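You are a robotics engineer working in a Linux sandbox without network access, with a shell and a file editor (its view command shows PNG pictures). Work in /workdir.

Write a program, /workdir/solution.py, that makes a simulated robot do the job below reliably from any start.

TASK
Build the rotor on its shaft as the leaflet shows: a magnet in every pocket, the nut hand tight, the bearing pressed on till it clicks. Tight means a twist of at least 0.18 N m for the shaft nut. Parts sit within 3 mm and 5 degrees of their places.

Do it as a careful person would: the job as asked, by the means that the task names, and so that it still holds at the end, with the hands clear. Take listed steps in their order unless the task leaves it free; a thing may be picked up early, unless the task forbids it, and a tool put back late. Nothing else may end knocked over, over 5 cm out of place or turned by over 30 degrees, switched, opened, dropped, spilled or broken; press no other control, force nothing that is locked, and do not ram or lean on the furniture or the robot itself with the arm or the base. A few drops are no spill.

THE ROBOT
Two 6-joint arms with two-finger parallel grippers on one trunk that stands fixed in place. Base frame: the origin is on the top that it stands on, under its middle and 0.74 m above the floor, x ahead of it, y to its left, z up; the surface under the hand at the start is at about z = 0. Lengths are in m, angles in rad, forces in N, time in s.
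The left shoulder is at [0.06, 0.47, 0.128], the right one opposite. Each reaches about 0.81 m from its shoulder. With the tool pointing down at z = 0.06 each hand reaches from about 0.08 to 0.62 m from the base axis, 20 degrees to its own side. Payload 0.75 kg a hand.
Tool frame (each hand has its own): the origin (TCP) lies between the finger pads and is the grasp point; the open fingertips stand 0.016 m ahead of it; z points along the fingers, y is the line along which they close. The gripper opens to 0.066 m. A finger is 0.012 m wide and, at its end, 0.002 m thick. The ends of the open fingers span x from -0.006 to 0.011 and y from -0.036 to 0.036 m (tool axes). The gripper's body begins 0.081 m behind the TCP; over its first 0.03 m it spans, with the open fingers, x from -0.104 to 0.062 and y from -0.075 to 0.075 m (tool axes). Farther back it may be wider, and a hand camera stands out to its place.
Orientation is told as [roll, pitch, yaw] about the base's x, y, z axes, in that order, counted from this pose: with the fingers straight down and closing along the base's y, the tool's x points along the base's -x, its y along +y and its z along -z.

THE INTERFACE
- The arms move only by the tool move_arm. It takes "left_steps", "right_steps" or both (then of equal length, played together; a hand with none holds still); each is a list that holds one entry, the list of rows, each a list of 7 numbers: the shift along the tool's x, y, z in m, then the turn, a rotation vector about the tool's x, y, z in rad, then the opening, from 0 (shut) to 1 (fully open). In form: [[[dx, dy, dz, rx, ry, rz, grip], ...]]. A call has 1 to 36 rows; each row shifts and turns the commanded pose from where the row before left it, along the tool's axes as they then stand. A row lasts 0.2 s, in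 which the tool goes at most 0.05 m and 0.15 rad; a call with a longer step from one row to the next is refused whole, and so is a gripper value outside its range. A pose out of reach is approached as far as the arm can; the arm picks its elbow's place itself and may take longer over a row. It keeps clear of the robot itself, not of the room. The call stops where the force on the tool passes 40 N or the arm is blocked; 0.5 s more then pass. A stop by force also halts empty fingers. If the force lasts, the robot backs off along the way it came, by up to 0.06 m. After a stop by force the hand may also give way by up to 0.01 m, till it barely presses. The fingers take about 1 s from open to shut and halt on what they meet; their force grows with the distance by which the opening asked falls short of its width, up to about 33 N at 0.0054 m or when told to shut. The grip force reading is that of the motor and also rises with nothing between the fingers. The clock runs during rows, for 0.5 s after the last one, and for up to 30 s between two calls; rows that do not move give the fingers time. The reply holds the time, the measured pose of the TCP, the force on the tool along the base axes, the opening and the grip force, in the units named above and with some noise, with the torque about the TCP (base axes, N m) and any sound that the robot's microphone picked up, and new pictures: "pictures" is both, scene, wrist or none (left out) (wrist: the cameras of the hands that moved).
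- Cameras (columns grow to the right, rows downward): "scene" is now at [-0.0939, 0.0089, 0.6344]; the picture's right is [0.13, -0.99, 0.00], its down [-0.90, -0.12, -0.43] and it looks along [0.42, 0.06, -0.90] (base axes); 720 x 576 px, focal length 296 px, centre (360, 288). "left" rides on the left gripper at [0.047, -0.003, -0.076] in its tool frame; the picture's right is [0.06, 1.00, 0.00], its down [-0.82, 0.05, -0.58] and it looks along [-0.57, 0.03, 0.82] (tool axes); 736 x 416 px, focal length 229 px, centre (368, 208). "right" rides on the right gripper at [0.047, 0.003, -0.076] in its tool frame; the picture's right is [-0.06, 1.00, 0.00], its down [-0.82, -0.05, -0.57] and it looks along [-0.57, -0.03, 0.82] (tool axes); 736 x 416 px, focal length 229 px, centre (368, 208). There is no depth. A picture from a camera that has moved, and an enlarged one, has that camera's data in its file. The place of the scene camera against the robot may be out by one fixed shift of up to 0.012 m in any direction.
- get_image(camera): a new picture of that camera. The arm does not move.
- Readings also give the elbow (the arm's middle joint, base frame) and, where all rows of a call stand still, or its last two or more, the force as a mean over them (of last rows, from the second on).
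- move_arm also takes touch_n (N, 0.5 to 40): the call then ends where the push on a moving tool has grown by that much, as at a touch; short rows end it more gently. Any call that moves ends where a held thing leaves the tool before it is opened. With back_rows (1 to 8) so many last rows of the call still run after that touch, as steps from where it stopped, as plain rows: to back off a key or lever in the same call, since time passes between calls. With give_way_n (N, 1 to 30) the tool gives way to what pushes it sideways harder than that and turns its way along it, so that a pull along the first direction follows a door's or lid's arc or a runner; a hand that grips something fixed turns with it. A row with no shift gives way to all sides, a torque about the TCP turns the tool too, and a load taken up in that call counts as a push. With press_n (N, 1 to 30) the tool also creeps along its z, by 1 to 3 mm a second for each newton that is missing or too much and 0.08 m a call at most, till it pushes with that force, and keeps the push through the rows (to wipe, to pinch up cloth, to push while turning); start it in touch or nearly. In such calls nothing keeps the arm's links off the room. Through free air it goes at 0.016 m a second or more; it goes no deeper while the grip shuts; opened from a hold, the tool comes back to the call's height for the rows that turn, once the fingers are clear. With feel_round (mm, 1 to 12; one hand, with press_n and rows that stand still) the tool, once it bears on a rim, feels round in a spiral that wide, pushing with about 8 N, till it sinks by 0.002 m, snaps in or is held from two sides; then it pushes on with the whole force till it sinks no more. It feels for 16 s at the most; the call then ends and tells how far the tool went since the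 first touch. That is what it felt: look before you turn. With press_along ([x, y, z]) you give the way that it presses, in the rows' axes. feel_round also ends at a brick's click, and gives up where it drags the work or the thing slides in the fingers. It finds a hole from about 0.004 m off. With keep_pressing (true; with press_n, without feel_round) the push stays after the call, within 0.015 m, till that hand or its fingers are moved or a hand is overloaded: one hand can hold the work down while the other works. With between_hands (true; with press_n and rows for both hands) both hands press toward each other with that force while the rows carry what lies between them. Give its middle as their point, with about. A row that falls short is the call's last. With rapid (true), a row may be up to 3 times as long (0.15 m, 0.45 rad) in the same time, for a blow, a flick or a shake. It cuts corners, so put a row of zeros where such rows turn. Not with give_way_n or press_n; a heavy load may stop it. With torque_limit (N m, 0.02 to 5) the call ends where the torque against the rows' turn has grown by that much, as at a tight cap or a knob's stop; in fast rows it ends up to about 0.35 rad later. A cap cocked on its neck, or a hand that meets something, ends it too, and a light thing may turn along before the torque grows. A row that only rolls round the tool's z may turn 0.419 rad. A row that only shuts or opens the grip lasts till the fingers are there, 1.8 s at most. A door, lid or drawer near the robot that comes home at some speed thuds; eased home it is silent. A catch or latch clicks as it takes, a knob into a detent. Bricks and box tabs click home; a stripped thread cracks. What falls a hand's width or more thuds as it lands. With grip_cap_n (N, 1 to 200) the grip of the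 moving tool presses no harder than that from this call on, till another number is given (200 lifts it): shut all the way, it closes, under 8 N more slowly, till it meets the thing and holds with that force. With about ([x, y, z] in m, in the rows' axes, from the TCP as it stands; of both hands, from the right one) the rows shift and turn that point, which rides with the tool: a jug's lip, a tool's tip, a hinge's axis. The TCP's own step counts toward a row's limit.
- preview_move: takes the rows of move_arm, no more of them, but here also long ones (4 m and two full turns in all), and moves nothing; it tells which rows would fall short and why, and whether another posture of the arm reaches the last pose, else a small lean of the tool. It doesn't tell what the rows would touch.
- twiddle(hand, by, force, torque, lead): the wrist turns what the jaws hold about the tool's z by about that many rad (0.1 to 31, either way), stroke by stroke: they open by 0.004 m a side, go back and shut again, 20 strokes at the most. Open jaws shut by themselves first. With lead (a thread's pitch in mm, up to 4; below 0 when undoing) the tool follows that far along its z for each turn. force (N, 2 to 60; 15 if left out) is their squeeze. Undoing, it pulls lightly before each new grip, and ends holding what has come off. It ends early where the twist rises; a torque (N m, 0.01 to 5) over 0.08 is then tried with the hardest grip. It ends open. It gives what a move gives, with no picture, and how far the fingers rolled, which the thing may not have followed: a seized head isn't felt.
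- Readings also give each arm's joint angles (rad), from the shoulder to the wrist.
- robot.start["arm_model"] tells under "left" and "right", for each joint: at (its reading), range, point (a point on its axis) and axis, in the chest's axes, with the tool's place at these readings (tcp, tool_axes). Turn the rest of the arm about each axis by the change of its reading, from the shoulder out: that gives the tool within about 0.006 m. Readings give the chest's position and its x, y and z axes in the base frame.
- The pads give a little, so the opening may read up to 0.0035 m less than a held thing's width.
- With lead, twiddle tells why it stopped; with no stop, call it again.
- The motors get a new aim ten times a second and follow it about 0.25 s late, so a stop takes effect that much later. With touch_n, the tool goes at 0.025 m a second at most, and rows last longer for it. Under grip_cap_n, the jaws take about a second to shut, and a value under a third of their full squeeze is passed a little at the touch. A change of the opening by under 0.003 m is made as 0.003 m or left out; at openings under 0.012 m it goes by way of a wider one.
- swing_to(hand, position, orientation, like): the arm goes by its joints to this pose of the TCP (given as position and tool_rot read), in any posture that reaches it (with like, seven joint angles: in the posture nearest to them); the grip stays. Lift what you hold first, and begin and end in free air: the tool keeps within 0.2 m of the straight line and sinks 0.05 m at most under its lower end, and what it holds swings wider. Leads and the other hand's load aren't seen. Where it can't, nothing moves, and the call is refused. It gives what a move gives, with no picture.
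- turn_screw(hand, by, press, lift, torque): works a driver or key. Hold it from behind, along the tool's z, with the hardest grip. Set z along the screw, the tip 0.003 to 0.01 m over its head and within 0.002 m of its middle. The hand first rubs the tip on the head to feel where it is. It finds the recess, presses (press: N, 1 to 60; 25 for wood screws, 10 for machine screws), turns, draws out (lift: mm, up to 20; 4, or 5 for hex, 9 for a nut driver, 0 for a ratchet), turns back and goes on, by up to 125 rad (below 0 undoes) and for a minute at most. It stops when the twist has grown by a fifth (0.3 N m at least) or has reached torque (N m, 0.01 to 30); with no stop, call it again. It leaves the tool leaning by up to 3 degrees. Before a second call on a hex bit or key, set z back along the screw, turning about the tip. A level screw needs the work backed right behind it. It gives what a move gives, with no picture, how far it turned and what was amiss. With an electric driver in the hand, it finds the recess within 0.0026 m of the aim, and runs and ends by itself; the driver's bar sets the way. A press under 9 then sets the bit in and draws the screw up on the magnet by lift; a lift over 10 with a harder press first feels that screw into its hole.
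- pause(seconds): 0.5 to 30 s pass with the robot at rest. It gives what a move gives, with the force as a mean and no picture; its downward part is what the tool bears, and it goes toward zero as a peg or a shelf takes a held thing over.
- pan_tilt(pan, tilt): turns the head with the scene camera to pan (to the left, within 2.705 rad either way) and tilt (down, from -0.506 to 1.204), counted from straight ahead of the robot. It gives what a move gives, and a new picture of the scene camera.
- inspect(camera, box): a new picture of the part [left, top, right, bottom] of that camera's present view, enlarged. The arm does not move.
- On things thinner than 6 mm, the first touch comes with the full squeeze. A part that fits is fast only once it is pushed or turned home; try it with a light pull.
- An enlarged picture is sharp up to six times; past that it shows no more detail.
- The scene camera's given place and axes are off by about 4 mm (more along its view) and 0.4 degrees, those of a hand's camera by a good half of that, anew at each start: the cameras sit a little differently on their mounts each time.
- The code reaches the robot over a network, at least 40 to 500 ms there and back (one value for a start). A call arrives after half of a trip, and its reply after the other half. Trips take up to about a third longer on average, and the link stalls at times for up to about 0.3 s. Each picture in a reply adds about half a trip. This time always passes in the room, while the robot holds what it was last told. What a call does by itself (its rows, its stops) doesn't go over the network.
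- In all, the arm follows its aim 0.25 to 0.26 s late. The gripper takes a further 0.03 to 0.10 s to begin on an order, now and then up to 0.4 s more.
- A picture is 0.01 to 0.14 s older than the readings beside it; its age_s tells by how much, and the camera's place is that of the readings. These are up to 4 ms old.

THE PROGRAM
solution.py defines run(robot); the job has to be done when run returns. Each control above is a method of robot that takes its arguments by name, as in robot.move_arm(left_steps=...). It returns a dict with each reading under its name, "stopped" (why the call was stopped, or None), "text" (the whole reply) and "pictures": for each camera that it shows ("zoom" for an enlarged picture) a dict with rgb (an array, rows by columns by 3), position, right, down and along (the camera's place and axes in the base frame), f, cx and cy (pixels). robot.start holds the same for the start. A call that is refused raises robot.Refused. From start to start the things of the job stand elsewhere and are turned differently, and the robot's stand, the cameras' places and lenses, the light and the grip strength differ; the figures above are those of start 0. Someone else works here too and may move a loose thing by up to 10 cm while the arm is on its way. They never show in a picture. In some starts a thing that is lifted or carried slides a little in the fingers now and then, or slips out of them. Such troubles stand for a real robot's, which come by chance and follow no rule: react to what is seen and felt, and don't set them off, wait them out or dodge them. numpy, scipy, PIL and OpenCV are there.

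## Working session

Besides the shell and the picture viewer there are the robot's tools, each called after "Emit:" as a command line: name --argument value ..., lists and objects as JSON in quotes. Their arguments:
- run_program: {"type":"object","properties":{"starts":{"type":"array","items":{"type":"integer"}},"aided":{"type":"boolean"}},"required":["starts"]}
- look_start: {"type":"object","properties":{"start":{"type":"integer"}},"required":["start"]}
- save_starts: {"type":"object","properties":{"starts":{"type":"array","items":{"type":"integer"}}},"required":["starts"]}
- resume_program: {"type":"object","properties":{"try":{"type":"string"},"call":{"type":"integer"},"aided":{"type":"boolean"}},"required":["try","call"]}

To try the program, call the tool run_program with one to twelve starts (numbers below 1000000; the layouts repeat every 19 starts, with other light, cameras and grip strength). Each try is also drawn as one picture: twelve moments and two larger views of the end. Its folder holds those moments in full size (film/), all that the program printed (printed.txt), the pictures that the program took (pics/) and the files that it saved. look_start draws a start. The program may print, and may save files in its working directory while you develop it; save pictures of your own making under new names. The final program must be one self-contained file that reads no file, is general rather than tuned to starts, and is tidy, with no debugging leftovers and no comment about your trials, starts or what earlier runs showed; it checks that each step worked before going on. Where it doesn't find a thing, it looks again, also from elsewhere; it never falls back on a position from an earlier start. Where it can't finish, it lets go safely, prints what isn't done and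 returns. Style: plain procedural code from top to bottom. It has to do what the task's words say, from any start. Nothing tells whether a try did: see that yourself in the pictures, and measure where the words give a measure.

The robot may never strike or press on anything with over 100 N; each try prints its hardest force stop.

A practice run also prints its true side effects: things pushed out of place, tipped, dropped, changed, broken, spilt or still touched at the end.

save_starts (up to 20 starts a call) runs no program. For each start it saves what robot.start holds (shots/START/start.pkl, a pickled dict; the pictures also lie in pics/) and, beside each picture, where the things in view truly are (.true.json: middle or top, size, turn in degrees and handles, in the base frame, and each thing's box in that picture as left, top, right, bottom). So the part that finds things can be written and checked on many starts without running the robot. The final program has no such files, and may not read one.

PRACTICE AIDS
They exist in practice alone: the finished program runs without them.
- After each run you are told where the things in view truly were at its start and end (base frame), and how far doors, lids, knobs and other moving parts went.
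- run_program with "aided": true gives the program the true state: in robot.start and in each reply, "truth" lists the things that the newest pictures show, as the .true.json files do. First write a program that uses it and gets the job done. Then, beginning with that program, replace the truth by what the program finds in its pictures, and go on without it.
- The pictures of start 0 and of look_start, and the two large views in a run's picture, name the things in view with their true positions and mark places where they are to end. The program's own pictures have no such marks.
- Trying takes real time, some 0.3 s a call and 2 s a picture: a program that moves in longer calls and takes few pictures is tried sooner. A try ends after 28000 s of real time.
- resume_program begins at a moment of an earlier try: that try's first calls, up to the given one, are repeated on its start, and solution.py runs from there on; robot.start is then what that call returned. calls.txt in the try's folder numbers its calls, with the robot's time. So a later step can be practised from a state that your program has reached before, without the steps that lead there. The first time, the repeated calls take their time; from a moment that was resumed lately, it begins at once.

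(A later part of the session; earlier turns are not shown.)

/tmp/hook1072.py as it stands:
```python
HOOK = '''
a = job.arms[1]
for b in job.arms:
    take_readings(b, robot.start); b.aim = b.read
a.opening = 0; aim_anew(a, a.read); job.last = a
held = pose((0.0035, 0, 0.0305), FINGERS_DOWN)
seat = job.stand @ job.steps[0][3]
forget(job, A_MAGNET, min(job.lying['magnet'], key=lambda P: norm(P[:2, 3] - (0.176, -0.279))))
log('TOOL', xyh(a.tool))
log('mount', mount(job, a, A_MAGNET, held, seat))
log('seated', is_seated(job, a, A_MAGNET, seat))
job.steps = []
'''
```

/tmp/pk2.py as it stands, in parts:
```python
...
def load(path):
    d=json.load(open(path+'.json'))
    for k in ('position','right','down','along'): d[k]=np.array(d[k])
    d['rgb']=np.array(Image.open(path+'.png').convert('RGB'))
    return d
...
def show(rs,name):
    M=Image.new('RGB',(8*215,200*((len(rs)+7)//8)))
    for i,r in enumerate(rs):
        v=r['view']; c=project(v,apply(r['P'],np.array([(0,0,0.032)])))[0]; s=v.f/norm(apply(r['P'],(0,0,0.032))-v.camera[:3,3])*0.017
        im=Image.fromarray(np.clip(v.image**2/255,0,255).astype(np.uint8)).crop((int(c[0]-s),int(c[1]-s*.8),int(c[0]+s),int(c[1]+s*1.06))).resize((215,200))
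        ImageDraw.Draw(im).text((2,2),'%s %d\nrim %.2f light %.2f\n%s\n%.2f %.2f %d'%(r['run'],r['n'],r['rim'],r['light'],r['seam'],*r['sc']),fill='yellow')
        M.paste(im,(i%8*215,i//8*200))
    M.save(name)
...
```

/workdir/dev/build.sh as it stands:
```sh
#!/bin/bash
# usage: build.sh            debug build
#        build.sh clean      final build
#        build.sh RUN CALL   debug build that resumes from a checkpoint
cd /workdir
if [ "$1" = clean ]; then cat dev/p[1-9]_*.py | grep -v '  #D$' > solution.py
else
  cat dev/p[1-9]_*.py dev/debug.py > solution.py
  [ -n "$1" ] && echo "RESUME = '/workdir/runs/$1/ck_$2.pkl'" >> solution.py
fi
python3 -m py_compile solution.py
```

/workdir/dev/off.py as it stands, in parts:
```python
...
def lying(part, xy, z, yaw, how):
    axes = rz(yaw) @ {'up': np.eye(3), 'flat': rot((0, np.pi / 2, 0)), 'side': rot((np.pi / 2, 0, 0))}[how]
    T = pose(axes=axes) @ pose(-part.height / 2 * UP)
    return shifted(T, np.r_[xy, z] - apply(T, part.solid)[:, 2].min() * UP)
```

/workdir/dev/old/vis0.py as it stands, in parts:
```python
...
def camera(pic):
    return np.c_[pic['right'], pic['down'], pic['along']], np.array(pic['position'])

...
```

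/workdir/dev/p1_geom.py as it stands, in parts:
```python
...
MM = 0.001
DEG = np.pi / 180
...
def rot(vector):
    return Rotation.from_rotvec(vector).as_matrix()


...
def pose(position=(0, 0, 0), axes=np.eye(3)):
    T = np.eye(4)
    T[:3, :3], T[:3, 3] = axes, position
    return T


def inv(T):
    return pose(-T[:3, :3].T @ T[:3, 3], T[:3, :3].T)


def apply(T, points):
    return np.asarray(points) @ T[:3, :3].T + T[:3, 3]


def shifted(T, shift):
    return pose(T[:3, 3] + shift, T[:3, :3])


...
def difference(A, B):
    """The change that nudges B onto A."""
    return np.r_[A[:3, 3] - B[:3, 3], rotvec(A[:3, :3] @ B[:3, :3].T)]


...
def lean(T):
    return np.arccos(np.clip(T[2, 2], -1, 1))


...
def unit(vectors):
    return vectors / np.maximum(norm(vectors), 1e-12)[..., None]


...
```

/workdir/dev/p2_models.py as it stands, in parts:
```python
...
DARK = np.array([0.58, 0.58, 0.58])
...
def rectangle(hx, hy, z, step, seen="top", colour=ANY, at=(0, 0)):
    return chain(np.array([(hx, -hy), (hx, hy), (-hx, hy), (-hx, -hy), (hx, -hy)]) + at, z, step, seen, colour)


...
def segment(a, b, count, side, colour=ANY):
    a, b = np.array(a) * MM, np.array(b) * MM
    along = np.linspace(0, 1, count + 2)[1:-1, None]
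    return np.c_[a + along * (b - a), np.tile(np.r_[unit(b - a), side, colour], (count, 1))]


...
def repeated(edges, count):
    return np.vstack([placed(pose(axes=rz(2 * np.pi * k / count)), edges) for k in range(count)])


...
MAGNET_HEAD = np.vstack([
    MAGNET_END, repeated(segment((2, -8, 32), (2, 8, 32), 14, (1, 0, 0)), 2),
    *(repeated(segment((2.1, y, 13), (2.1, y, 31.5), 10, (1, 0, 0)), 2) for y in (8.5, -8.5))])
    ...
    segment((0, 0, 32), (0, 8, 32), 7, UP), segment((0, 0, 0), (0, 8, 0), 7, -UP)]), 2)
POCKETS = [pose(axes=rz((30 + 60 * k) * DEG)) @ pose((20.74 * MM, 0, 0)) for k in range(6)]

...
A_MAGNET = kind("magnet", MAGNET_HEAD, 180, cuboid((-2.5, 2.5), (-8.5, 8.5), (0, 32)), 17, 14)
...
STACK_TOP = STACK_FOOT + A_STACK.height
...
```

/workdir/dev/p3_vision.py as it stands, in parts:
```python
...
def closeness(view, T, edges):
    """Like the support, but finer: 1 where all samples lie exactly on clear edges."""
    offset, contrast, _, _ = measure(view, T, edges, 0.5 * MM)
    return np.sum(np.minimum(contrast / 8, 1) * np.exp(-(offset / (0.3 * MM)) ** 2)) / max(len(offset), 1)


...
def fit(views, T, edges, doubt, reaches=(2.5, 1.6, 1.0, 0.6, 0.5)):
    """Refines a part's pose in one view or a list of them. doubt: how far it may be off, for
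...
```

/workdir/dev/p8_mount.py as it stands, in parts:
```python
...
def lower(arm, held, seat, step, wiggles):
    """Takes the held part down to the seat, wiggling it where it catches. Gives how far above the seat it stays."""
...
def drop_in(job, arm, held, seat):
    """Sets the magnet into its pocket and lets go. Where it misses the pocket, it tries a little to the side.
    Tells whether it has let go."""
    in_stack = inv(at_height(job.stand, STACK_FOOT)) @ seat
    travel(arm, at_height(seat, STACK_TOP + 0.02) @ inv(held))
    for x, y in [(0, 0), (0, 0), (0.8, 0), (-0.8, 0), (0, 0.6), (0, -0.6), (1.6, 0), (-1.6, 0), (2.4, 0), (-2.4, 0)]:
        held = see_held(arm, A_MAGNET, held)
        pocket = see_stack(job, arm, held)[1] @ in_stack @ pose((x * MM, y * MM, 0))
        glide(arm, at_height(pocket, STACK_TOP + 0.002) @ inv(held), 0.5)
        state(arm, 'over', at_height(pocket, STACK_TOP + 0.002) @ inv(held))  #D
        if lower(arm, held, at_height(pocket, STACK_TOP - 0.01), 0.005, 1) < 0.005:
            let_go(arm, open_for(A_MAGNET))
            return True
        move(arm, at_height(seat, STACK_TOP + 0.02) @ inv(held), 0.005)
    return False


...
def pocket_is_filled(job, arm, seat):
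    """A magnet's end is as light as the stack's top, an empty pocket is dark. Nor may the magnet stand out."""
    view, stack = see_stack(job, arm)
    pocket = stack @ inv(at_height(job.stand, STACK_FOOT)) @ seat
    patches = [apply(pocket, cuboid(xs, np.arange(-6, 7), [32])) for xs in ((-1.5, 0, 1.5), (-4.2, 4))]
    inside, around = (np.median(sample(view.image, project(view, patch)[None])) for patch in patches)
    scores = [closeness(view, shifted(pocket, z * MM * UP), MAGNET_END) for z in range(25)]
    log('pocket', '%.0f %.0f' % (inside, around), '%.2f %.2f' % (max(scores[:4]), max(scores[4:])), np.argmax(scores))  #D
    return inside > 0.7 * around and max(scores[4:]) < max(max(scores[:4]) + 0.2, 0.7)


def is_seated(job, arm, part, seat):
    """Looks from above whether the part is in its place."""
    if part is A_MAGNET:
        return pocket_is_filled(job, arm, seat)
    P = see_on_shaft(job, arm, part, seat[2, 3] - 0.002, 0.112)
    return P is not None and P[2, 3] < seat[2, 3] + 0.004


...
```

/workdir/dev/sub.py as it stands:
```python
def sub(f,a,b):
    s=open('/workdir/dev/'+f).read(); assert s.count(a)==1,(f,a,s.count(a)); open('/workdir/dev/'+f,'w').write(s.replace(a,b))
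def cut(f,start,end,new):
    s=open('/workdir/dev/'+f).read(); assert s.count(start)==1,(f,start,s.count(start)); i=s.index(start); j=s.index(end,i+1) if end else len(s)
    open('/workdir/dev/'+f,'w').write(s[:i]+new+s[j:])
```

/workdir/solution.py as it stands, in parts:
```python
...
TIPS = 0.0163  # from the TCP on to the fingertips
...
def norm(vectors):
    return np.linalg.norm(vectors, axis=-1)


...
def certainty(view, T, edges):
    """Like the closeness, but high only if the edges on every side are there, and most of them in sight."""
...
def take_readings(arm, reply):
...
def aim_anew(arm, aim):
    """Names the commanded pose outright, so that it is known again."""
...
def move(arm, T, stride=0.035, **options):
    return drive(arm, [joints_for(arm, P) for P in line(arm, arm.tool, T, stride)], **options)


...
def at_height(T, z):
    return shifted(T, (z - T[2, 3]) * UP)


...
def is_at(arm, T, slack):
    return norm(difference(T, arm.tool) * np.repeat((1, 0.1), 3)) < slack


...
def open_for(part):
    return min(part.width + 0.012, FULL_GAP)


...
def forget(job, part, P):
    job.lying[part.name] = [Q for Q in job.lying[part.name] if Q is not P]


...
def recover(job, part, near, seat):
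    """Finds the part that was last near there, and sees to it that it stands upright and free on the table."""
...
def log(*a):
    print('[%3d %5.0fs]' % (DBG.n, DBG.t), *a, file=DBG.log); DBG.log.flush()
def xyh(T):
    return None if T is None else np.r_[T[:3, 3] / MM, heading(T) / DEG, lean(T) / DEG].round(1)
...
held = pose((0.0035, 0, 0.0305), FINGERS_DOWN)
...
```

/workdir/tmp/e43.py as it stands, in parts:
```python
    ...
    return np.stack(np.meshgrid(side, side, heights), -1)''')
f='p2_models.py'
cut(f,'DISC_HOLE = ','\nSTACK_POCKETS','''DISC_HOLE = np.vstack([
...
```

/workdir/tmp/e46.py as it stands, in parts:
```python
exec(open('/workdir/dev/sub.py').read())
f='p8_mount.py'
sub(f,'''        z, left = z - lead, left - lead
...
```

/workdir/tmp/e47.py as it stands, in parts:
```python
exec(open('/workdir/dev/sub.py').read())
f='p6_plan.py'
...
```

View /tmp/ev.png

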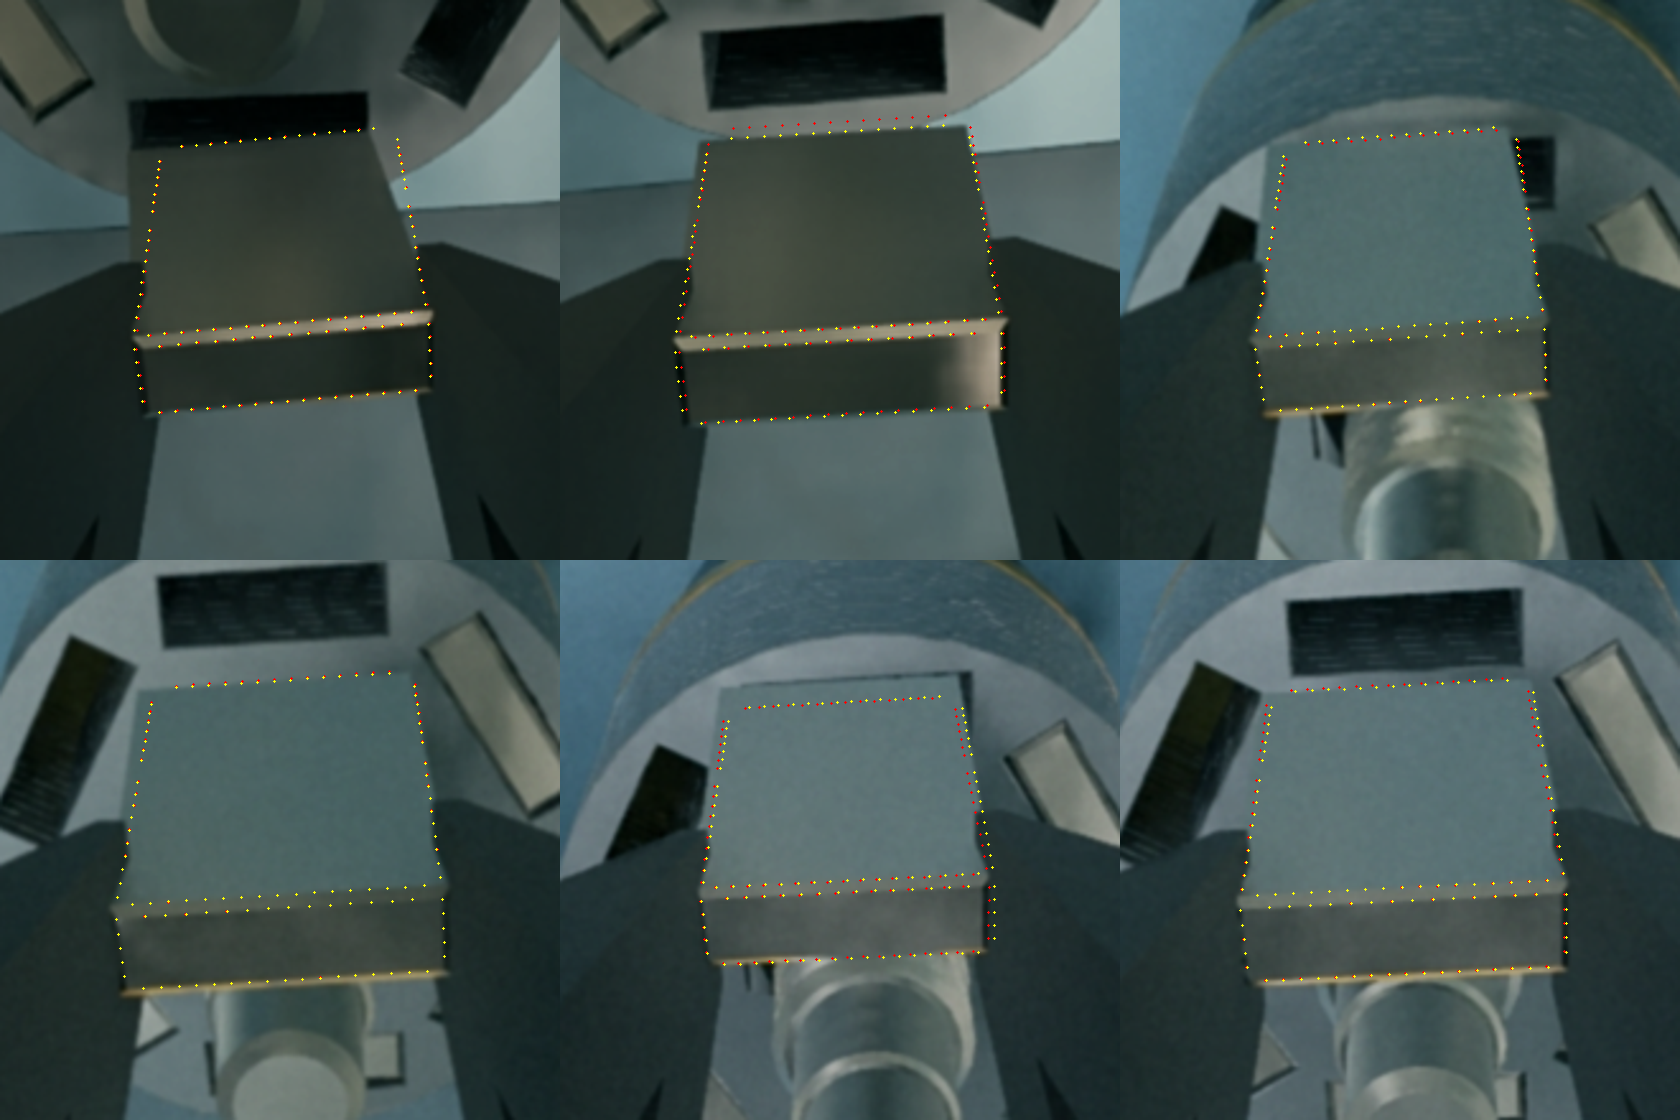

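```bash
cd /workdir; cat > /tmp/hm3.py <<'E'
exec(open('/workdir/dev/off.py').read())
U=np.repeat([MM,DEG],3)
rows=[r for r in pickle.load(open('/tmp/hm.pkl','rb')) if r['truth'] is not None and (r['T'][2,3]>0.04 or np.abs(r['ch']).max()>3)]
FOOT=np.vstack([repeated(segment((2.5,-8,0.5),(2.5,8,0.5),14,(1,0,0)),2),*(repeated(segment((2.1,y,0.5),(2.1,y,13),7,(1,0,0)),2) for y in (8.5,-8.5))])
E2=np.vstack([MAGNET_HEAD,FOOT])
for r in rows:
    v=SimpleNamespace(**dict(vars(r['view']),image=r['view'].image.astype(np.float32)))
    T0=r['T']; ray=unit(apply(T0,(0,0,0.03))-v.camera[:3,3])
    print(r['run'],r['n'],r['tilt'].split(']')[-1],'err',(apply(T0,(0,0,0.016))-r['truth'])/MM)
    res=[]
    for d in (2,0,-2,-4,-6):
      for roll_ in (-4,0,4):
        for tilt in (-3,0,3):
            top=pose((0,0,0.03))
            T=shifted(T0@top@pose(axes=rot((roll_*DEG,tilt*DEG,0)))@inv(top),ray*d*MM)
            T=fit(v,T,E2,(1.5,1.5,2,2,2,1.5),(1,0.6,0.5,0.4))
            res.append((closeness(v,T,E2),T))
    res.sort(key=lambda e:-e[0])
    for s,T in res[:12:3]: print('    %.2f'%s,(apply(T,(0,0,0.016))-r['truth'])/MM, 'lean %.1f'%(180-lean(T)/DEG),(difference(T,T0)/U).round(1))
E
python3 /tmp/hm3.py
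```

```text
030_start16 360  -180.0 tilt 4 err [-0.95  0.84  2.48]
    0.88 [ 0.21 -0.17  1.33] lean 5.1 [ 1.8 -2.2 -1.2  4.4  2.2  1.8]
    0.86 [-0.2  -0.06  0.53] lean 4.0 [ 0.6 -2.  -2.   4.  -0.6  1.5]
    0.86 [-0.3  -0.05  0.8 ] lean 3.9 [ 0.5 -2.  -1.7  3.9 -0.5  1.5]
    0.85 [-1.55  0.18  3.88] lean 3.9 [-0.5 -1.7  1.4  3.8  0.2  1.5]
030_start16 369  178.0 tilt 2 err [-1.33  0.74  2.75]
    0.88 [-0.15  0.46  1.66] lean 3.0 [ 1.9 -0.4 -1.1  0.4  2.4  0.1]
    0.88 [-0.21  0.48  1.81] lean 3.0 [ 1.8 -0.3 -1.   0.3  2.4  0.1]
    0.87 [0.02 0.52 1.26] lean 2.9 [ 2.  -0.3 -1.5  0.2  2.3  0. ]
    0.86 [-0.75  0.5   3.19] lean 3.5 [ 1.4 -0.5  0.4  0.8  2.8  0.2]
030_start16 409  -120.0 err [ 0.51  0.25 -0.69]
    0.85 [-0.17  0.28  1.53] lean 2.2 [-0.2 -0.1  2.2  0.5  1.6  0.4]
    0.85 [-0.22  0.26  1.63] lean 2.2 [-0.3 -0.1  2.3  0.6  1.7  0.5]
    0.84 [-0.02  0.28  1.18] lean 2.1 [-0.1 -0.1  1.9  0.5  1.5  0.4]
    0.84 [0.1  0.29 0.91] lean 2.0 [ 0.  -0.   1.6  0.3  1.5  0.3]
031_start20 201  60.0 tilt 1 err [-0.06  0.05  0.84]
    0.80 [-0.89  0.01  2.47] lean 0.9 [-0.8 -0.2  1.6  0.7  0.1  0.4]
    0.80 [-0.9   0.01  2.47] lean 0.9 [-0.8 -0.2  1.6  0.7  0.   0.4]
    0.78 [-0.08  0.05  0.61] lean 0.4 [-0.1 -0.  -0.2  0.  -0.5  0.1]
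    0.78 [-0.13  0.04  0.74] lean 0.3 [-0.2 -0.  -0.1  0.  -0.4  0.1]
034_start20 188  0.0 err [ 0.99  0.37 -0.57]
    0.78 [0.48 0.41 1.77] lean 3.1 [ 0.2 -0.   2.3  0.3  2.4  0.2]
    0.78 [1.15 0.31 0.18] lean 2.6 [ 0.7 -0.1  0.7  0.2  1.9  0. ]
    0.77 [-0.41  0.51  2.  ] lean 0.4 [-1.5  0.2  2.6 -0.1 -0.3 -0. ]
    0.76 [ 0.47  0.4  -0.07] lean 0.2 [-0.8  0.1  0.5 -0.2 -0.9  0. ]
037_start95 449  0.0 tilt 1 err [0.35 0.22 0.13]
    0.75 [-1.12  0.26  2.67] lean 1.1 [-1.6  0.3  2.5 -1.  -0.5 -0.6]
    0.74 [0.24 0.13 0.67] lean 0.8 [ 0.  -0.2  0.5  0.4  0.5 -0.4]
    0.74 [-0.08  0.21  0.35] lean 0.8 [-0.7 -0.   0.2  0.1 -1.1  0. ]
    0.74 [0.29 0.14 0.53] lean 0.7 [ 0.1 -0.2  0.4  0.3  0.5 -0.3]
039_start104 181  0.0 err [ 0.24  0.52 -0.37]
    0.75 [0.32 0.48 0.66] lean 2.8 [ 0.7 -0.1  1.   0.2  2.3  0.1]
    0.75 [0.46 0.47 0.34] lean 2.7 [ 0.8 -0.2  0.7  0.4  2.2  0.2]
    0.71 [0.53 0.21 0.19] lean 3.1 [ 0.9 -0.8  0.5  1.6  2.1  0.8]
    0.71 [ 0.64  0.22 -0.05] lean 3.0 [ 1.  -0.7  0.3  1.5  2.1  0.7]
040_start116 207  0.0 tilt 1 err [ 1.33 -0.33 -0.47]
    0.84 [-0.23 -0.22  1.94] lean 1.1 [-1.8  0.4  2.4 -1.  -0.9 -0.6]
    0.83 [ 0.1  -0.23  1.2 ] lean 1.0 [-1.5  0.3  1.7 -0.8 -1.1 -0.4]
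    0.81 [ 0.68 -0.26 -0.06] lean 0.9 [-1.   0.2  0.4 -0.3 -1.4 -0.1]
    0.78 [-0.54 -0.21  2.59] lean 0.9 [-2.1 -0.1  3.1  0.9 -0.7  0.2]
054_start1024 367  0.0 tilt 2 err [-1.72  0.18  3.88]
    0.77 [ 0.71 -0.25 -1.66] lean 1.1 [ 2.2 -0.6 -5.5  0.8 -0.9  0.2]
    0.75 [ 0.54 -0.21  1.82] lean 5.3 [ 3.5 -1.  -2.1  2.4  4.4  1. ]
    0.75 [-1.52  0.01  3.67] lean 1.0 [ 0.3 -0.4 -0.2  0.8  0.3  0.3]
    0.74 [-1.7   0.01  4.08] lean 1.0 [ 0.1 -0.4  0.2  0.7  0.4  0.2]
054_start1024 379  -1.0 tilt 1 err [-0.85  0.65  3.64]
    0.85 [1.26 0.47 1.67] lean 4.8 [ 3.2 -0.7 -2.   1.8  4.1  0.9]
    0.84 [0.81 0.44 2.76] lean 4.9 [ 2.9 -0.5 -0.9  1.1  4.4  0.6]
    0.84 [0.67 0.42 3.09] lean 5.0 [ 2.8 -0.5 -0.6  1.   4.5  0.6]
    0.83 [1.5 0.5 1.1] lean 4.3 [ 3.4 -0.2 -2.6  0.2  3.9  0.2]
069_start139 269  120.0 tilt 1 err [ 0.59  0.28 -0.46]
    0.73 [-0.2   0.13  1.13] lean 0.1 [-0.8 -0.1  1.6 -0.   0.1  0. ]
    0.72 [ 0.57  0.25 -0.61] lean 0.4 [-0.1 -0.1 -0.1  0.1 -0.4  0. ]
    0.72 [-0.37  0.1   1.51] lean 0.2 [-0.9 -0.2  2.  -0.   0.2  0. ]
    0.71 [ 0.6   0.25 -0.71] lean 0.5 [-0.1 -0.1 -0.2  0.1 -0.4  0. ]
073_start1072 273  0.0 tilt 4 err [-1.53 -0.63  3.18]
    0.76 [ 0.83 -0.68 -0.3 ] lean 3.2 [ 3.1  0.2 -3.5 -1.   2.6 -0.4]
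    0.75 [ 0.83 -0.69 -0.29] lean 3.2 [ 3.1  0.2 -3.5 -1.1  2.6 -0.5]
    0.72 [-1.02 -0.08  4.51] lean 5.3 [ 1.6  1.4  1.3 -3.   3.9 -1.1]
    0.72 [ 0.85 -0.7  -0.76] lean 2.6 [ 2.9  0.2 -4.  -1.1  1.9 -0.2]
073_start1072 286  0.0 tilt 1 err [-0.89 -0.5   4.04]
    0.82 [ 0.06 -0.4   2.85] lean 2.2 [ 1.4  0.1 -1.2  0.1  1.5  0. ]
    0.80 [-0.45 -0.39  4.12] lean 2.7 [ 1.   0.3  0.1 -0.5  1.8 -0.2]
    0.80 [-0.18 -0.4   3.47] lean 2.5 [ 1.2  0.2 -0.6 -0.2  1.7 -0.1]
    0.78 [-1.11 -0.29  4.43] lean 1.4 [-0.2  0.5  0.4 -1.  -0.1 -0.4]
```

```bash
cd /workdir; cat >> /tmp/pk2.py <<'E'
for r in sorted(lit,key=lambda r:-(r['sc'][1]-max(r['sc'][0]+0.2,0.7)))[:14]: print(r['run'],r['n'],np.array(r['sc']),'%.2f'%r['rim'])
print('dark', [(r['run'],r['n'],round(float(r['light']),2),round(r['rim'],2)) for r in rows if r['light']<0.85])
E
python3 /tmp/pk2.py | tail -16; grep -h 'reached' runs/0[5-7]*/log.txt | awk '{print $NF}' | awk '$1>70 && $1<79.9 {print int($1)}' | sort -n | uniq -c
```

```text
[0.   0.62 0.78 0.86 0.93 0.99] [-0.    0.01  0.02  0.04  0.06  0.17] [0.   0.11 0.13 0.17 0.2  0.28]
021_start2 192 [ 0.61  0.64 14.  ] 0.67
037_start88 322 [ 0.72  0.74 15.  ] 0.97
067_start1054 424 [ 0.76  0.76 14.  ] 0.98
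071_1072 363 [ 0.37  0.5  19.  ] 0.03
069_start142 293 [0.77 0.75 2.  ] 0.97
037_start92 282 [0.7  0.67 1.  ] 0.99
034_start66 296 [0.7  0.65 1.  ] 0.96
028_start12 293 [0.69 0.64 1.  ] 0.99
031_start21 191 [0.68 0.63 2.  ] 0.94
052_start130 343 [0.71 0.65 1.  ] 0.98
028_start16 299 [0.67 0.58 2.  ] 0.99
052_start127 287 [0.81 0.72 1.  ] 1.00
031_start16 323 [0.73 0.63 1.  ] 0.98
040_start113 291 [0.73 0.61 1.  ] 0.99
dark [('031_start20', 237, 0.44, np.float64(1.02)), ('034_start69', 187, 0.41, np.float64(1.02)), ('037_start89', 316, 0.48, np.float64(1.01)), ('037_start94', 234, 0.42, np.float64(1.0)), ('039_start99', 218, 0.27, np.float64(1.02)), ('052_start124', 308, 0.34, np.float64(1.01)), ('052_start132', 213, 0.3, np.float64(1.01)), ('061_start1024', 537, 0.52, np.float64(0.12)), ('062_start1024', 539, 0.56, np.float64(0.95)), ('068_start1054', 309, 0.47, np.float64(0.25)), ('068_start1054', 348, 0.27, np.float64(0.99)), ('068_start1054', 384, 0.37, np.float64(0.63))]
     25 70
     56 71
     49 72
     15 73
      3 74
      1 75
      3 77
      1 79
```

```bash
cd /workdir; cat >> /tmp/pk2.py <<'E'
print(np.percentile([r['share'] for r in rows],[0,0.5,1,2,5,50]))
sel=[r for r in rows if r['run'][:3] in ('061','062','068')][:16]+sorted(rows,key=lambda r:r['share'])[:8]
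for r in sel: print(r['run'],r['n'],r['k'],r['log'],'%.2f'%r['share'],'%.2f'%r['rim'])
show(sel,'/tmp/ev.png')
E
python3 /tmp/pk2.py | tail -26; grep -E 'pocket|=====' runs/068_start1054/log.txt
```

```text
071_1072 363 [ 0.37  0.5  19.  ] 0.03
069_start142 293 [0.77 0.75 2.  ] 0.97
037_start92 282 [0.7  0.67 1.  ] 0.99
034_start66 296 [0.7  0.65 1.  ] 0.96
028_start12 293 [0.69 0.64 1.  ] 0.99
031_start21 191 [0.68 0.63 2.  ] 0.94
052_start130 343 [0.71 0.65 1.  ] 0.98
028_start16 299 [0.67 0.58 2.  ] 0.99
052_start127 287 [0.81 0.72 1.  ] 1.00
031_start16 323 [0.73 0.63 1.  ] 0.98
040_start113 291 [0.73 0.61 1.  ] 0.99
dark [('031_start20', 237, 0.44, np.float64(1.02)), ('034_start69', 187, 0.41, np.float64(1.02)), ('037_start89', 316, 0.48, np.float64(1.01)), ('037_start94', 234, 0.42, np.float64(1.0)), ('039_start99', 218, 0.27, np.float64(1.02)), ('052_start124', 308, 0.34, np.float64(1.01)), ('052_start132', 213, 0.3, np.float64(1.01)), ('061_start1024', 537, 0.52, np.float64(0.12)), ('062_start1024', 539, 0.56, np.float64(0.95)), ('068_start1054', 309, 0.47, np.float64(0.25)), ('068_start1054', 348, 0.27, np.float64(0.99)), ('068_start1054', 384, 0.37, np.float64(0.63))]
[0.81 0.85 0.86 0.89 0.92 0.98]
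061_start1024 537 5 195 175 0.78 0.33 1 0.96 0.12
062_start1024 539 5 194 172 0.74 0.37 1 0.96 0.95
068_start1054 309 3 116 124 0.56 0.33 1 0.96 0.25
068_start1054 348 4 226 166 0.60 0.71 14 1.00 0.99
068_start1054 384 5 126 110 0.77 0.36 1 0.91 0.63
023_start2 414 5 158 139 ['0.64', '0.62', '0.38', '0.25', '0.08', '0.39'] 0.81 0.71
023_start2 349 4 149 132 ['0.63', '0.55', '0.44', '0.14', '0.06', '0.36'] 0.83 0.59
052_start128 319 4 148 158 0.73 0.41 1 0.84 0.99
030_start8 332 4 197 184 0.74 0.39 1 0.85 0.97
028_start2 468 4 151 136 0.71 0.37 1 0.85 0.58
021_start2 347 4 149 134 ['0.59', '0.47', '0.53', '0.15', '0.10', '0.28'] 0.85 0.80
021_start2 420 5 160 139 ['0.65', '0.57', '0.25', '0.18', '0.09', '0.38'] 0.86 0.72
034_start67 311 4 172 171 0.67 0.32 0 0.86 0.98
[278   830s] ===== magnet 4 checkpoint 278
[309   882s] pocket 116 124 0.56 0.33 1
[309   882s] ===== magnet 5 checkpoint 309
[348   948s] pocket 226 166 0.60 0.71 14
[348   948s] ===== magnet 6 checkpoint 348
[384  1003s] pocket 126 110 0.77 0.36 1
[384  1003s] ===== second disc checkpoint 384
[422  1068s] ===== nut checkpoint 422
[452  1117s] ===== tightening the nut checkpoint 452
[541  1372s] ===== bearing checkpoint 541
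```

View /tmp/ev.png

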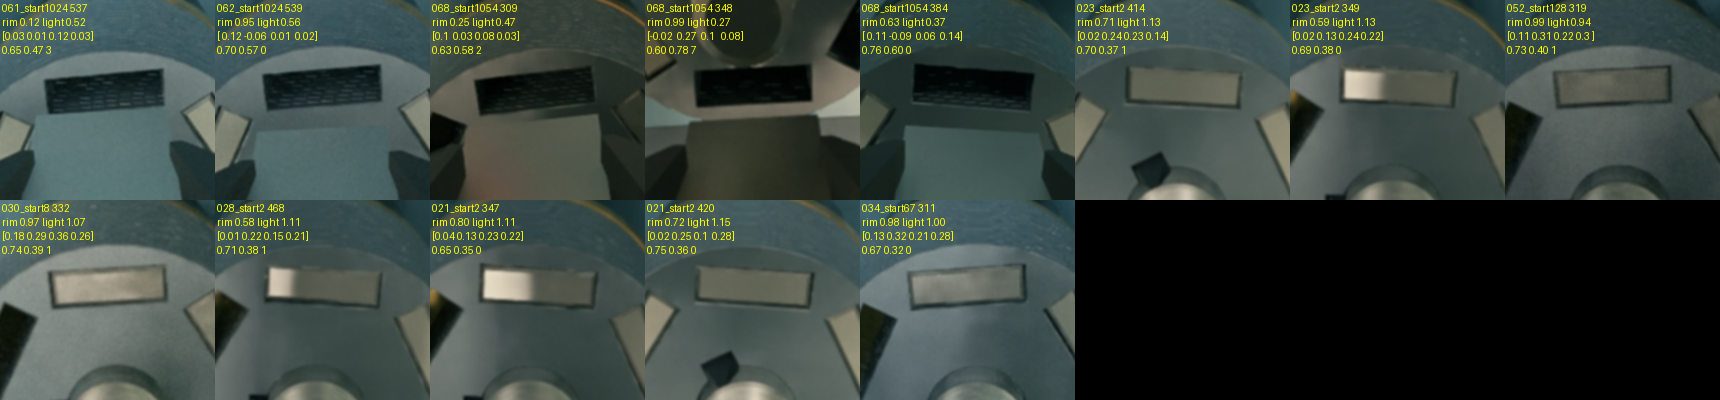

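```bash
cd /workdir; python3 - <<'E'
exec(open('/workdir/dev/sub.py').read())
sub('p2_models.py','''POCKETS = [pose(''','''POCKET_RIM = rectangle(2.73, 8.76, 32, 1, "top", DARK)
POCKETS = [pose(''')
sub('p8_mount.py','''    """A magnet's end is as light as the stack's top, an empty pocket is dark. Nor may the magnet stand out."""''',
'''    """A magnet's end is as light as the stack's top, an empty pocket is dark.
    The pocket's rim has to show all round, with no magnet standing out of it or in front of it."""''')
sub('p8_mount.py','''np.argmax(scores))  #D
    return inside > 0.7 * around and max(scores[4:]) < max(max(scores[:4]) + 0.2, 0.7)
''','''np.argmax(scores), 'rim %.2f' % certainty(view, pocket, POCKET_RIM))  #D
    stands_out = max(scores[4:]) > max(max(scores[:4]) + 0.2, 0.7)
    return inside > 0.7 * around and certainty(view, pocket, POCKET_RIM) > (0.9 if stands_out else 0.3)
''')
sub('p8_mount.py','''    """Looks from above whether the part is in its place."""
''','''    """Looks from right above whether the part is in its place."""
    above = shifted(arm.tool, (seat[:3, 3] - arm.tool[:3, 3]) * (1, 1, 0))
    if not is_at(arm, above, 0.008):
        move(arm, above)
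''')
sub('p8_mount.py','''    """Sets the magnet into its pocket and lets go. Where it misses the pocket, it tries a little to the side.
    Tells whether it has let go."""''','''    """Sets the magnet into its pocket and lets go; deeper if it has slid in the fingers, as its end's height is
    less sure then. Where it misses the pocket, it tries a little to the side. Tells whether it has let go."""''')
sub('p8_mount.py','''        if lower(arm, held, at_height(pocket, STACK_TOP - 0.01), 0.005, 1) < 0.005:''',
'''        slid = max(0, held[2, 3] - TIPS - A_MAGNET.tips)
        if lower(arm, held, at_height(pocket, STACK_TOP - 0.01 - slid / 2), 0.005, 1) < 0.005:''')
E
cat > /tmp/hook1072b.py <<'E'
HOOK = '''
a = job.arms[1]
for b in job.arms:
    take_readings(b, robot.start); b.aim = b.read
a.opening = open_for(A_MAGNET); aim_anew(a, a.read); job.last = a
seat = job.stand @ job.steps[0][3]
forget(job, A_MAGNET, min(job.lying['magnet'], key=lambda P: norm(P[:2, 3] - (0.176, -0.279))))
log('TOOL', xyh(a.tool))
ok = is_seated(job, a, A_MAGNET, seat)
log('seated', ok)
if not ok: recover(job, A_MAGNET, a.tool[:3, 3], seat)
'''
E
dev/build.sh 072_start1072 268; cat /tmp/hook1072b.py >> solution.py
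```

```text
(no output)
```

Emit:
resume_program --try "071_start1072" --call 320 --aided true

```text
start 1072: the program ran to its end; ended at 1347 s after 490 calls; force stops 0; side effects: none; picture: runs/074_start1072/film.png
truly, at the start (base frame, m): lamination stack middle [0.316, 0.062, 0.016], turned 76.0 degrees; brass end disc middle [0.165, 0.092, 0.017], turned -120.0 degrees; brass end disc middle [0.165, 0.188, 0.017], turned -40.0 degrees; magnet blank middle [0.172, -0.19, 0.02], turned -90.0 degrees; magnet blank middle [0.172, -0.24, 0.02], turned -90.0 degrees; magnet blank middle [0.172, -0.29, 0.02], turned -90.0 degrees; magnet blank middle [0.228, -0.19, 0.02], turned -90.0 degrees; magnet blank middle [0.228, -0.24, 0.02], turned -90.0 degrees; magnet blank middle [0.228, -0.29, 0.02], turned -90.0 degrees; shaft nut middle [0.282, -0.114, 0.005], turned -85.0 degrees; rotor bearing middle [0.28, -0.017, 0.005], turned 103.0 degrees; clipboard middle [0.465, 0.41, 0.009], turned -95.0 degrees; rotor leaflet middle [0.477, -0.124, 0.133], turned -88.0 degrees
truly, at the end (base frame, m): lamination stack middle [0.2, -0.05, 0.066], turned -93.0 degrees; brass end disc middle [0.2, -0.05, 0.047], turned -93.0 degrees; brass end disc middle [0.2, -0.05, 0.085], turned -92.0 degrees; rotor bearing middle [0.2, -0.05, 0.104], turned -57.0 degrees; clipboard middle [0.465, 0.41, 0.009], turned -95.0 degrees; rotor leaflet middle [0.477, -0.124, 0.133], turned -88.0 degrees
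The nut is tightened with 0.33 N m.
The bearing is home, with a click.
```

```bash
cd /workdir; grep -E 'SLIPPED|fetch|put at|look_for|pocket|>>|=====|TROUBLE|seated|again|shut|new things|lying|stack' runs/074_start1072/log.txt | cut -c1-230 | head -70
```

```text
[270   469s] stack 0.71 [204.5 -38.8  49.4 179.9   0.2] TRUE [200 -50  66] -90.0
[270   469s] pocket 178 180 0.12 0.57 20 rim 0.03
[270   469s] seated False
[279   484s] look_for magnet [204.33 -38.37  81.7 ] 0.025 0.85 [204.9 -13.7  82.2 -90.3   0.7] [205. -14.  98.] TRUE [200 -25  98] 1.0
[279   484s] fetch right 0.055 [204.7 -10.3 108.5   0.  180. ] 29.3 True [  0.    0.    0.  -90.3   0.7]
[283   496s] again 0.99 [-0.1 -1.   2.4  0.2  0.7  0.9] TRUE [200 -25  98] 1.0
[285   497s] again 0.98 [ 0.   0.1 -1.   0.1  0.7  0.8] TRUE [200 -25  98] 1.0
[293   510s]    shut z 105.5 [ 1.   1.5 -4.5  0.7 -0.2 -0.1] F [-0.29, -1.35, 0.19] gap 15.9
[296   514s] put at [250.5  76.3  21.9  27.4 179.3] [ 248.2   72.     0.1 -120.3    0.7]
[307   535s] ===== magnet 5 checkpoint 307
[312   545s] lying magnet 0.65 [248.6  76.5  -2.4  59.8   0.1] TRUE [244  64  16] -30.0
[318   552s] lying magnet 0.94 [247.7  76.2  -0.1  59.9   0.1] TRUE [244  64  16] -30.0
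[324   560s]    shut z 29.6 [ 0.2 -0.2 -0.7 -0.1  0.2 -0.2] F [0.3, -0.8, 4.02] gap 15.9
[331   571s] stack 0.94 [ 204.4  -38.4   49.2 -179.7    0.2] TRUE [200 -50  66] -90.0
[341   589s] stack 0.92 [ 204.4  -38.5   49.1 -179.9    0.1] TRUE [200 -50  66] -90.0
[341   589s] pocket 163 155 0.77 0.35 0 rim 0.99
[341   589s] ===== magnet 6 checkpoint 341
[346   599s] lying magnet 1.00 [ 231.2 -279.1    5.1   -0.1    0. ] TRUE [ 228 -290   20] -90.0
[350   602s] lying magnet 1.00 [ 231.3 -279.1    5.    -0.1    0. ] TRUE [ 228 -290   20] -90.0
[356   610s]    shut z 33.9 [-1.  -0.1 -1.4 -0.  -0.  -0. ] F [0.67, 0.68, 4.39] gap 15.9
[360   616s]    >> move_arm ['heard: thud', 'stopped in row 5 (right hand): the held thing left the tool; the commanded pose is now the measured one']
[360   616s] SLIPPED [ 205.9 -137.   173.6   25.4  179.5]
[371   626s] new things [[185.0, -204.0, 0.0], [191.0, -68.0, 0.0], [190.0, -11.0, 0.0], [306.0, 59.0, 0.0], [151.0, 86.0, 0.0], [-143.0, 55.0, 0.0], [577.0, -446.0, 0.0], [-242.0, 76.0, 0.0], [-158.0, -497.0, 0.0], [599.0, 218.0,
[380   642s] look_for magnet [ 205.95 -136.96    0.  ] 0.025 0.30 [ 169.6 -101.1   18.2  102.8   51.2] [ 180. -108.   28.] TRUE [218 -40  66] -60.0
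[390   666s] look_for magnet [ 185.1 -204.     0. ] 0.025 0.76 [ 194.  -205.3   17.4  140.    91.8] [ 182. -195.   17.] TRUE [ 177 -206   17] -128.0 tilt 90
[390   666s] fetch right 0.036 [ 171.1 -186.8   27.5  141.   140. ] 29.1 True [  0.    0.    0.  142.1 180. ]
[395   684s] again 0.48 [ 0.9 -1.  -1.9  0.9  2.3  0.4] TRUE [ 177 -206   17] -128.0 tilt 90
[398   687s] again 0.48 [ 0.9  0.5 -1.3 -0.5  0.6  0.5] TRUE [ 177 -206   17] -128.0 tilt 90
[405   697s]    shut z 28.6 [-3.   4.2  5.   0.1  0.   0.6] F [-0.03, 0.77, -0.14] gap 15.9
[408   702s] put at [  69.7 -108.4   33.8   49.6  128.1] [ 80.  -96.   32.   52.1 180. ]
[428   745s] lying magnet 0.91 [ 77.1 -96.9  -0.5  52.2   0.1] TRUE [  73 -108   16] 142.0
[432   748s] lying magnet 0.78 [ 77.9 -96.6  -3.1  52.3   0.1] TRUE [  73 -108   16] 142.0
[439   758s]    shut z 25.9 [-0.2 -0.1 -1.4 -0.4  0.   0.1] F [0.33, 1.13, 3.25] gap 15.9
[446   767s] stack 0.94 [204.4 -39.2  49.4 179.9   0.1] TRUE [200 -50  66] -90.0
[457   785s] stack 0.89 [204.4 -39.1  49.4 178.    0. ] TRUE [200 -50  66] -92.0
[467   799s] stack 0.99 [204.6 -39.1  48.9 177.7   0.1] TRUE [200 -50  66] -92.0
[467   799s] pocket 196 178 0.72 0.37 0 rim 1.00
[467   799s] ===== second disc checkpoint 467
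[472   810s] lying disc 0.18 [157.5 109.7  11.2   0.    0. ] TRUE [165 188  17] -40.0
[485   830s] look_for disc [169.66 103.39   0.  ] 0.025 0.00 [174.9  99.   -2.7  -0.    0.2] [175.  99.   0.] TRUE [165 188  17] -40.0
[493   838s] new things [[151.0, 85.0, 0.0], [190.0, -11.0, 0.0], [306.0, 58.0, 0.0], [193.0, -69.0, 0.0], [-244.0, 77.0, 0.0], [637.0, 379.0, 0.0], [672.0, 443.0, 0.0], [664.0, 478.0, 0.0], [-212.0, -492.0, 0.0]] near [169.66 103
[502   853s] look_for disc [174.15 202.86   0.  ] 0.025 0.77 [169.3 200.2  14.4  -0.5   0.7] [169. 200.  17.] TRUE [165 188  17] -40.0
[502   853s] fetch left 0.056 [169.3 196.7  30.5   0.  180. ] 66.0 True [ 0.   0.   0.  -0.5  0.7]
[508   867s] again 0.92 [-0.1 -0.1 -0.6  0.4 -0.3 -0. ] TRUE [165 188  17] -40.0
[511   870s] again 0.96 [ 0.3 -1.  -1.4 -1.4 -0.6  0. ] TRUE [165 188  17] -40.0
[519   883s]    shut z 22.0 [ 0.5  0.7 -6.5 -0.  -0.  -0.1] F [0.15, -0.25, 2.79] gap 53.2
[522   888s] put at [ 82.4 121.4  10.  102.5 180. ] [ 80.  120.    0.3 119.5   0.7]
[538   918s] lying disc 1.00 [ 79.7 118.1  -0.9   0.    0.1] TRUE [ 75 106   3] 80.0
[541   922s] lying disc 0.88 [ 79.8 118.2  -0.6   0.    0.2] TRUE [ 75 106   3] 80.0
[544   927s]    shut z 17.1 [-0.1  1.2  1.1  0.1  0.1 -0. ] F [-0.32, 2.39, 11.3] gap 52.9
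[575   976s] ===== nut checkpoint 575
[581   990s] lying nut 0.96 [ 286.3 -103.8   -0.1   34.8    0.1] TRUE [ 282 -114    5] -85.0
[585   994s] lying nut 0.98 [ 285.9 -103.3   -0.3   34.8    0. ] TRUE [ 282 -114    5] -85.0
[591  1002s]    shut z 17.5 [-0.4 -1.1 -0.  -0.2 -0.  -0. ] F [0.66, 1.25, 0.25] gap 23.2
[613  1029s] ===== tightening the nut checkpoint 613
[698  1255s]    >> move_arm ['stopped in row 29 (right hand): the torque grew by the amount asked; the commanded pose is now the measured one']
[710  1272s] ===== bearing checkpoint 710
[714  1280s] lying bearing 1.00 [284.5  -6.   -0.3   0.    0. ] TRUE [280 -17   5] 103.0
[717  1284s] lying bearing 1.00 [284.4  -6.1  -0.5  -0.    0.1] TRUE [280 -17   5] 103.0
[721  1289s]    shut z 15.6 [ 0.1  1.  -1.7  0.   0.   0.1] F [0.16, 0.1, 5.23] gap 30.8
[753  1336s]    >> move_arm ['heard: snap']
```

```bash
cd /workdir; dev/build.sh 072_start1072 268; cat /tmp/hook1072.py >> solution.py
```

```text
(no output)
```

Emit:
resume_program --try "071_start1072" --call 302 --aided true

```text
start 1072: the program ran to its end; ended at 508 s after 45 calls; force stops 0; side effects: none; picture: runs/075_start1072/film.png
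truly, at the start (base frame, m): lamination stack middle [0.316, 0.062, 0.016], turned 76.0 degrees; brass end disc middle [0.165, 0.092, 0.017], turned -120.0 degrees; brass end disc middle [0.165, 0.188, 0.017], turned -40.0 degrees; magnet blank middle [0.172, -0.19, 0.02], turned -90.0 degrees; magnet blank middle [0.172, -0.24, 0.02], turned -90.0 degrees; magnet blank middle [0.172, -0.29, 0.02], turned -90.0 degrees; magnet blank middle [0.228, -0.19, 0.02], turned -90.0 degrees; magnet blank middle [0.228, -0.24, 0.02], turned -90.0 degrees; magnet blank middle [0.228, -0.29, 0.02], turned -90.0 degrees; shaft nut middle [0.282, -0.114, 0.005], turned -85.0 degrees; rotor bearing middle [0.28, -0.017, 0.005], turned 103.0 degrees; clipboard middle [0.465, 0.41, 0.009], turned -95.0 degrees; rotor leaflet middle [0.477, -0.124, 0.133], turned -88.0 degrees
truly, at the end (base frame, m): lamination stack middle [0.2, -0.05, 0.066], turned -90.0 degrees; brass end disc middle [0.2, -0.05, 0.047], turned -90.0 degrees; brass end disc middle [0.165, 0.188, 0.017], turned -40.0 degrees; magnet blank middle [0.182, -0.061, 0.066], turned -60.0 degrees; magnet blank middle [0.218, -0.06, 0.066], turned 60.0 degrees; magnet blank middle [0.2, -0.03, 0.066], turned 0.0 degrees; magnet blank middle [0.2, -0.071, 0.066], turned 0.0 degrees; magnet blank middle [0.218, -0.04, 0.066], turned -61.0 degrees; magnet blank middle [0.228, -0.29, 0.02], turned -90.0 degrees; shaft nut middle [0.282, -0.114, 0.005], turned -85.0 degrees; rotor bearing middle [0.28, -0.017, 0.005], turned 103.0 degrees; clipboard middle [0.465, 0.41, 0.009], turned -95.0 degrees; rotor leaflet middle [0.477, -0.124, 0.133], turned -88.0 degrees
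```

```bash
cd /workdir; grep -v glide runs/075_start1072/log.txt | cut -c1-200
```

```text
[269   442s] TOOL [ 204.1  -19.8  143.8 -133.1  177.9]
[273   445s] held magnet 0.63 0.81 [ 0.   0.2 16.8 -0.   0.1  0.2] in hand [ 3.51  0.24 47.35] at [203.8 -17.6  81.9 -90.1   0.2] TRUE [199 -27 100] 0.0 tilt 3
[274   445s] stack 0.93 [204.8 -39.   49.8 179.9   0.2] TRUE [200 -50  66] -90.0
[278   451s]    over z 130.6 [ 0.4 -0.  -0.4  0.  -0.2  0.1] F [0.9, 3.02, 0.46] gap 15.9
[279   452s]    lower 78.3 z 128.5 [-0.4  0.8  2.9  0.3 -0.1  0.1] F [0.12, 0.13, 0.31] gap 15.9
[280   454s]    lower 76.2 z 127.7 [ 0.1  0.7  4.2  0.3 -0.2  0. ] F [-0.28, -0.23, 0.51] gap 15.9
[281   460s]    wiggled z 126.5 [0.2 0.1 3.7 0.3 0.  0.3] F [-1.24, -3.05, -0.55] gap 15.9
[282   462s]    lower 74.1 z 126.3 [ 0.1  0.5  4.8  0.4 -0.1 -0.1] F [0.19, 1.27, 5.18] gap 15.9
[282   462s] reached 79.0
[284   464s] held magnet 0.72 0.82 [-0.   0.  -0.1 -0.  -0.  -0. ] in hand [ 3.49  0.28 47.27] at [203.8 -17.1 107.1 -89.8   0.3] TRUE [199 -27 125] 0.0 tilt 3
[285   464s] stack 0.99 [ 204.6  -39.3   49.1 -179.6    0.1] TRUE [200 -50  66] -90.0
[291   472s]    over z 131.0 [-0.   0.   0.   0.  -0.2 -0. ] F [0.56, 1.22, 0.05] gap 15.9
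[292   473s]    lower 78.7 z 126.7 [-0.1  0.4  0.7  0.1 -0.   0.2] F [0.26, 1.03, 2.72] gap 15.9
[293   475s]    lower 74.4 z 126.1 [ 0.1  1.8  4.4  0.5 -0.1  0.2] F [0.37, 0.13, 11.78] gap 15.9
[294   481s]    wiggled z 126.1 [ 0.4  2.4  5.   0.8 -0.3  0.6] F [-1.08, -1.31, 6.79] gap 15.9
[295   482s]    lower 73.9 z 126.1 [ 0.4  2.3  4.9  0.8 -0.3  0.5] F [-0.43, 0.81, 7.68] gap 15.9
[295   482s] reached 78.9
[297   484s] held magnet 0.80 0.83 [-0.2 -0.   1.2 -0.3  0.5 -0.1] in hand [ 3.27  0.25 48.51] at [203.4 -19.5  97.4 -89.5   0.1] TRUE [199 -30 117] 1.0 tilt 1
[298   484s] stack 0.96 [ 204.5  -39.4   49.4 -180.     0.2] TRUE [200 -50  66] -90.0
[301   488s]    over z 131.3 [ 0.3 -0.  -1.  -0.   0.  -0. ] F [0.66, 2.06, 0.46] gap 15.9
[302   490s]    lower 77.7 z 128.2 [ 0.5  0.2  1.9  0.3 -0.  -0.1] F [0.74, 1.83, 0.55] gap 15.9
[303   492s]    lower 74.7 z 125.3 [ 0.2 -0.   2.1  0.3  0.  -0.2] F [0.72, 0.81, 2.23] gap 15.9
[304   493s]    lower 71.8 z 121.5 [ 0.3  0.3  1.1  0.1  0.1 -0. ] F [-0.16, 0.12, 0.67] gap 15.9
[305   495s]    lower 67.9 z 119.4 [ 0.2  0.3  2.9  0.1  0.1 -0. ] F [0.91, 1.28, 0.83] gap 15.9
[306   497s]    lower 65.8 z 115.3 [ 0.6  0.3  1.   0.2 -0.1  0.1] F [0.2, 0.33, 0.87] gap 15.9
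[307   498s]    lower 62.1 z 111.5 [0.6 0.3 0.9 0.1 0.  0.1] F [0.19, 0.2, 1.29] gap 15.9
[307   498s] reached 63.0
[310   503s] mount True
[311   503s] stack 0.94 [204.7 -39.3  49.2 179.9   0.2] TRUE [200 -50  66] -90.0
[311   503s] pocket 187 185 0.74 0.38 0 rim 1.00
[311   503s] seated True
```

```bash
cd /workdir; dev/build.sh clean; grep -nE 'log\(|state\(|DBG|HOOK|pickle|open\(' solution.py; awk 'length>120' solution.py | wc -l; python3 -m pyflakes solution.py 2>&1 | head; mkdir -p dev/old/v16; cp solution.py dev/p*_*.py dev/old/v16/; md5sum solution.py; diff dev/old/v15/solution.py solution.py
```

```text
419:    return np.exp(np.average(np.log(good + 0.02), weights=1 / alike.sum(1))) * min(1, 1.5 * seen.mean())
0
python3.13: No module named pyflakes
526175ac4c28ac08a73255be2c40677c  solution.py
228a229
> POCKET_RIM = rectangle(2.73, 8.76, 32, 1, "top", DARK)
1431,1432c1432,1433
<     """Sets the magnet into its pocket and lets go. Where it misses the pocket, it tries a little to the side.
<     Tells whether it has let go."""
---
>     """Sets the magnet into its pocket and lets go; deeper if it has slid in the fingers, as its end's height is
>     less sure then. Where it misses the pocket, it tries a little to the side. Tells whether it has let go."""
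1439c1440,1441
<         if lower(arm, held, at_height(pocket, STACK_TOP - 0.01), 0.005, 1) < 0.005:
---
>         slid = max(0, held[2, 3] - TIPS - A_MAGNET.tips)
>         if lower(arm, held, at_height(pocket, STACK_TOP - 0.01 - slid / 2), 0.005, 1) < 0.005:
1465c1467,1468
<     """A magnet's end is as light as the stack's top, an empty pocket is dark. Nor may the magnet stand out."""
---
>     """A magnet's end is as light as the stack's top, an empty pocket is dark.
>     The pocket's rim has to show all round, with no magnet standing out of it or in front of it."""
1471c1474,1475
<     return inside > 0.7 * around and max(scores[4:]) < max(max(scores[:4]) + 0.2, 0.7)
---
>     stands_out = max(scores[4:]) > max(max(scores[:4]) + 0.2, 0.7)
>     return inside > 0.7 * around and certainty(view, pocket, POCKET_RIM) > (0.9 if stands_out else 0.3)
1475c1479,1482
<     """Looks from above whether the part is in its place."""
---
>     """Looks from right above whether the part is in its place."""
>     above = shifted(arm.tool, (seat[:3, 3] - arm.tool[:3, 3]) * (1, 1, 0))
>     if not is_at(arm, above, 0.008):
>         move(arm, above)
```

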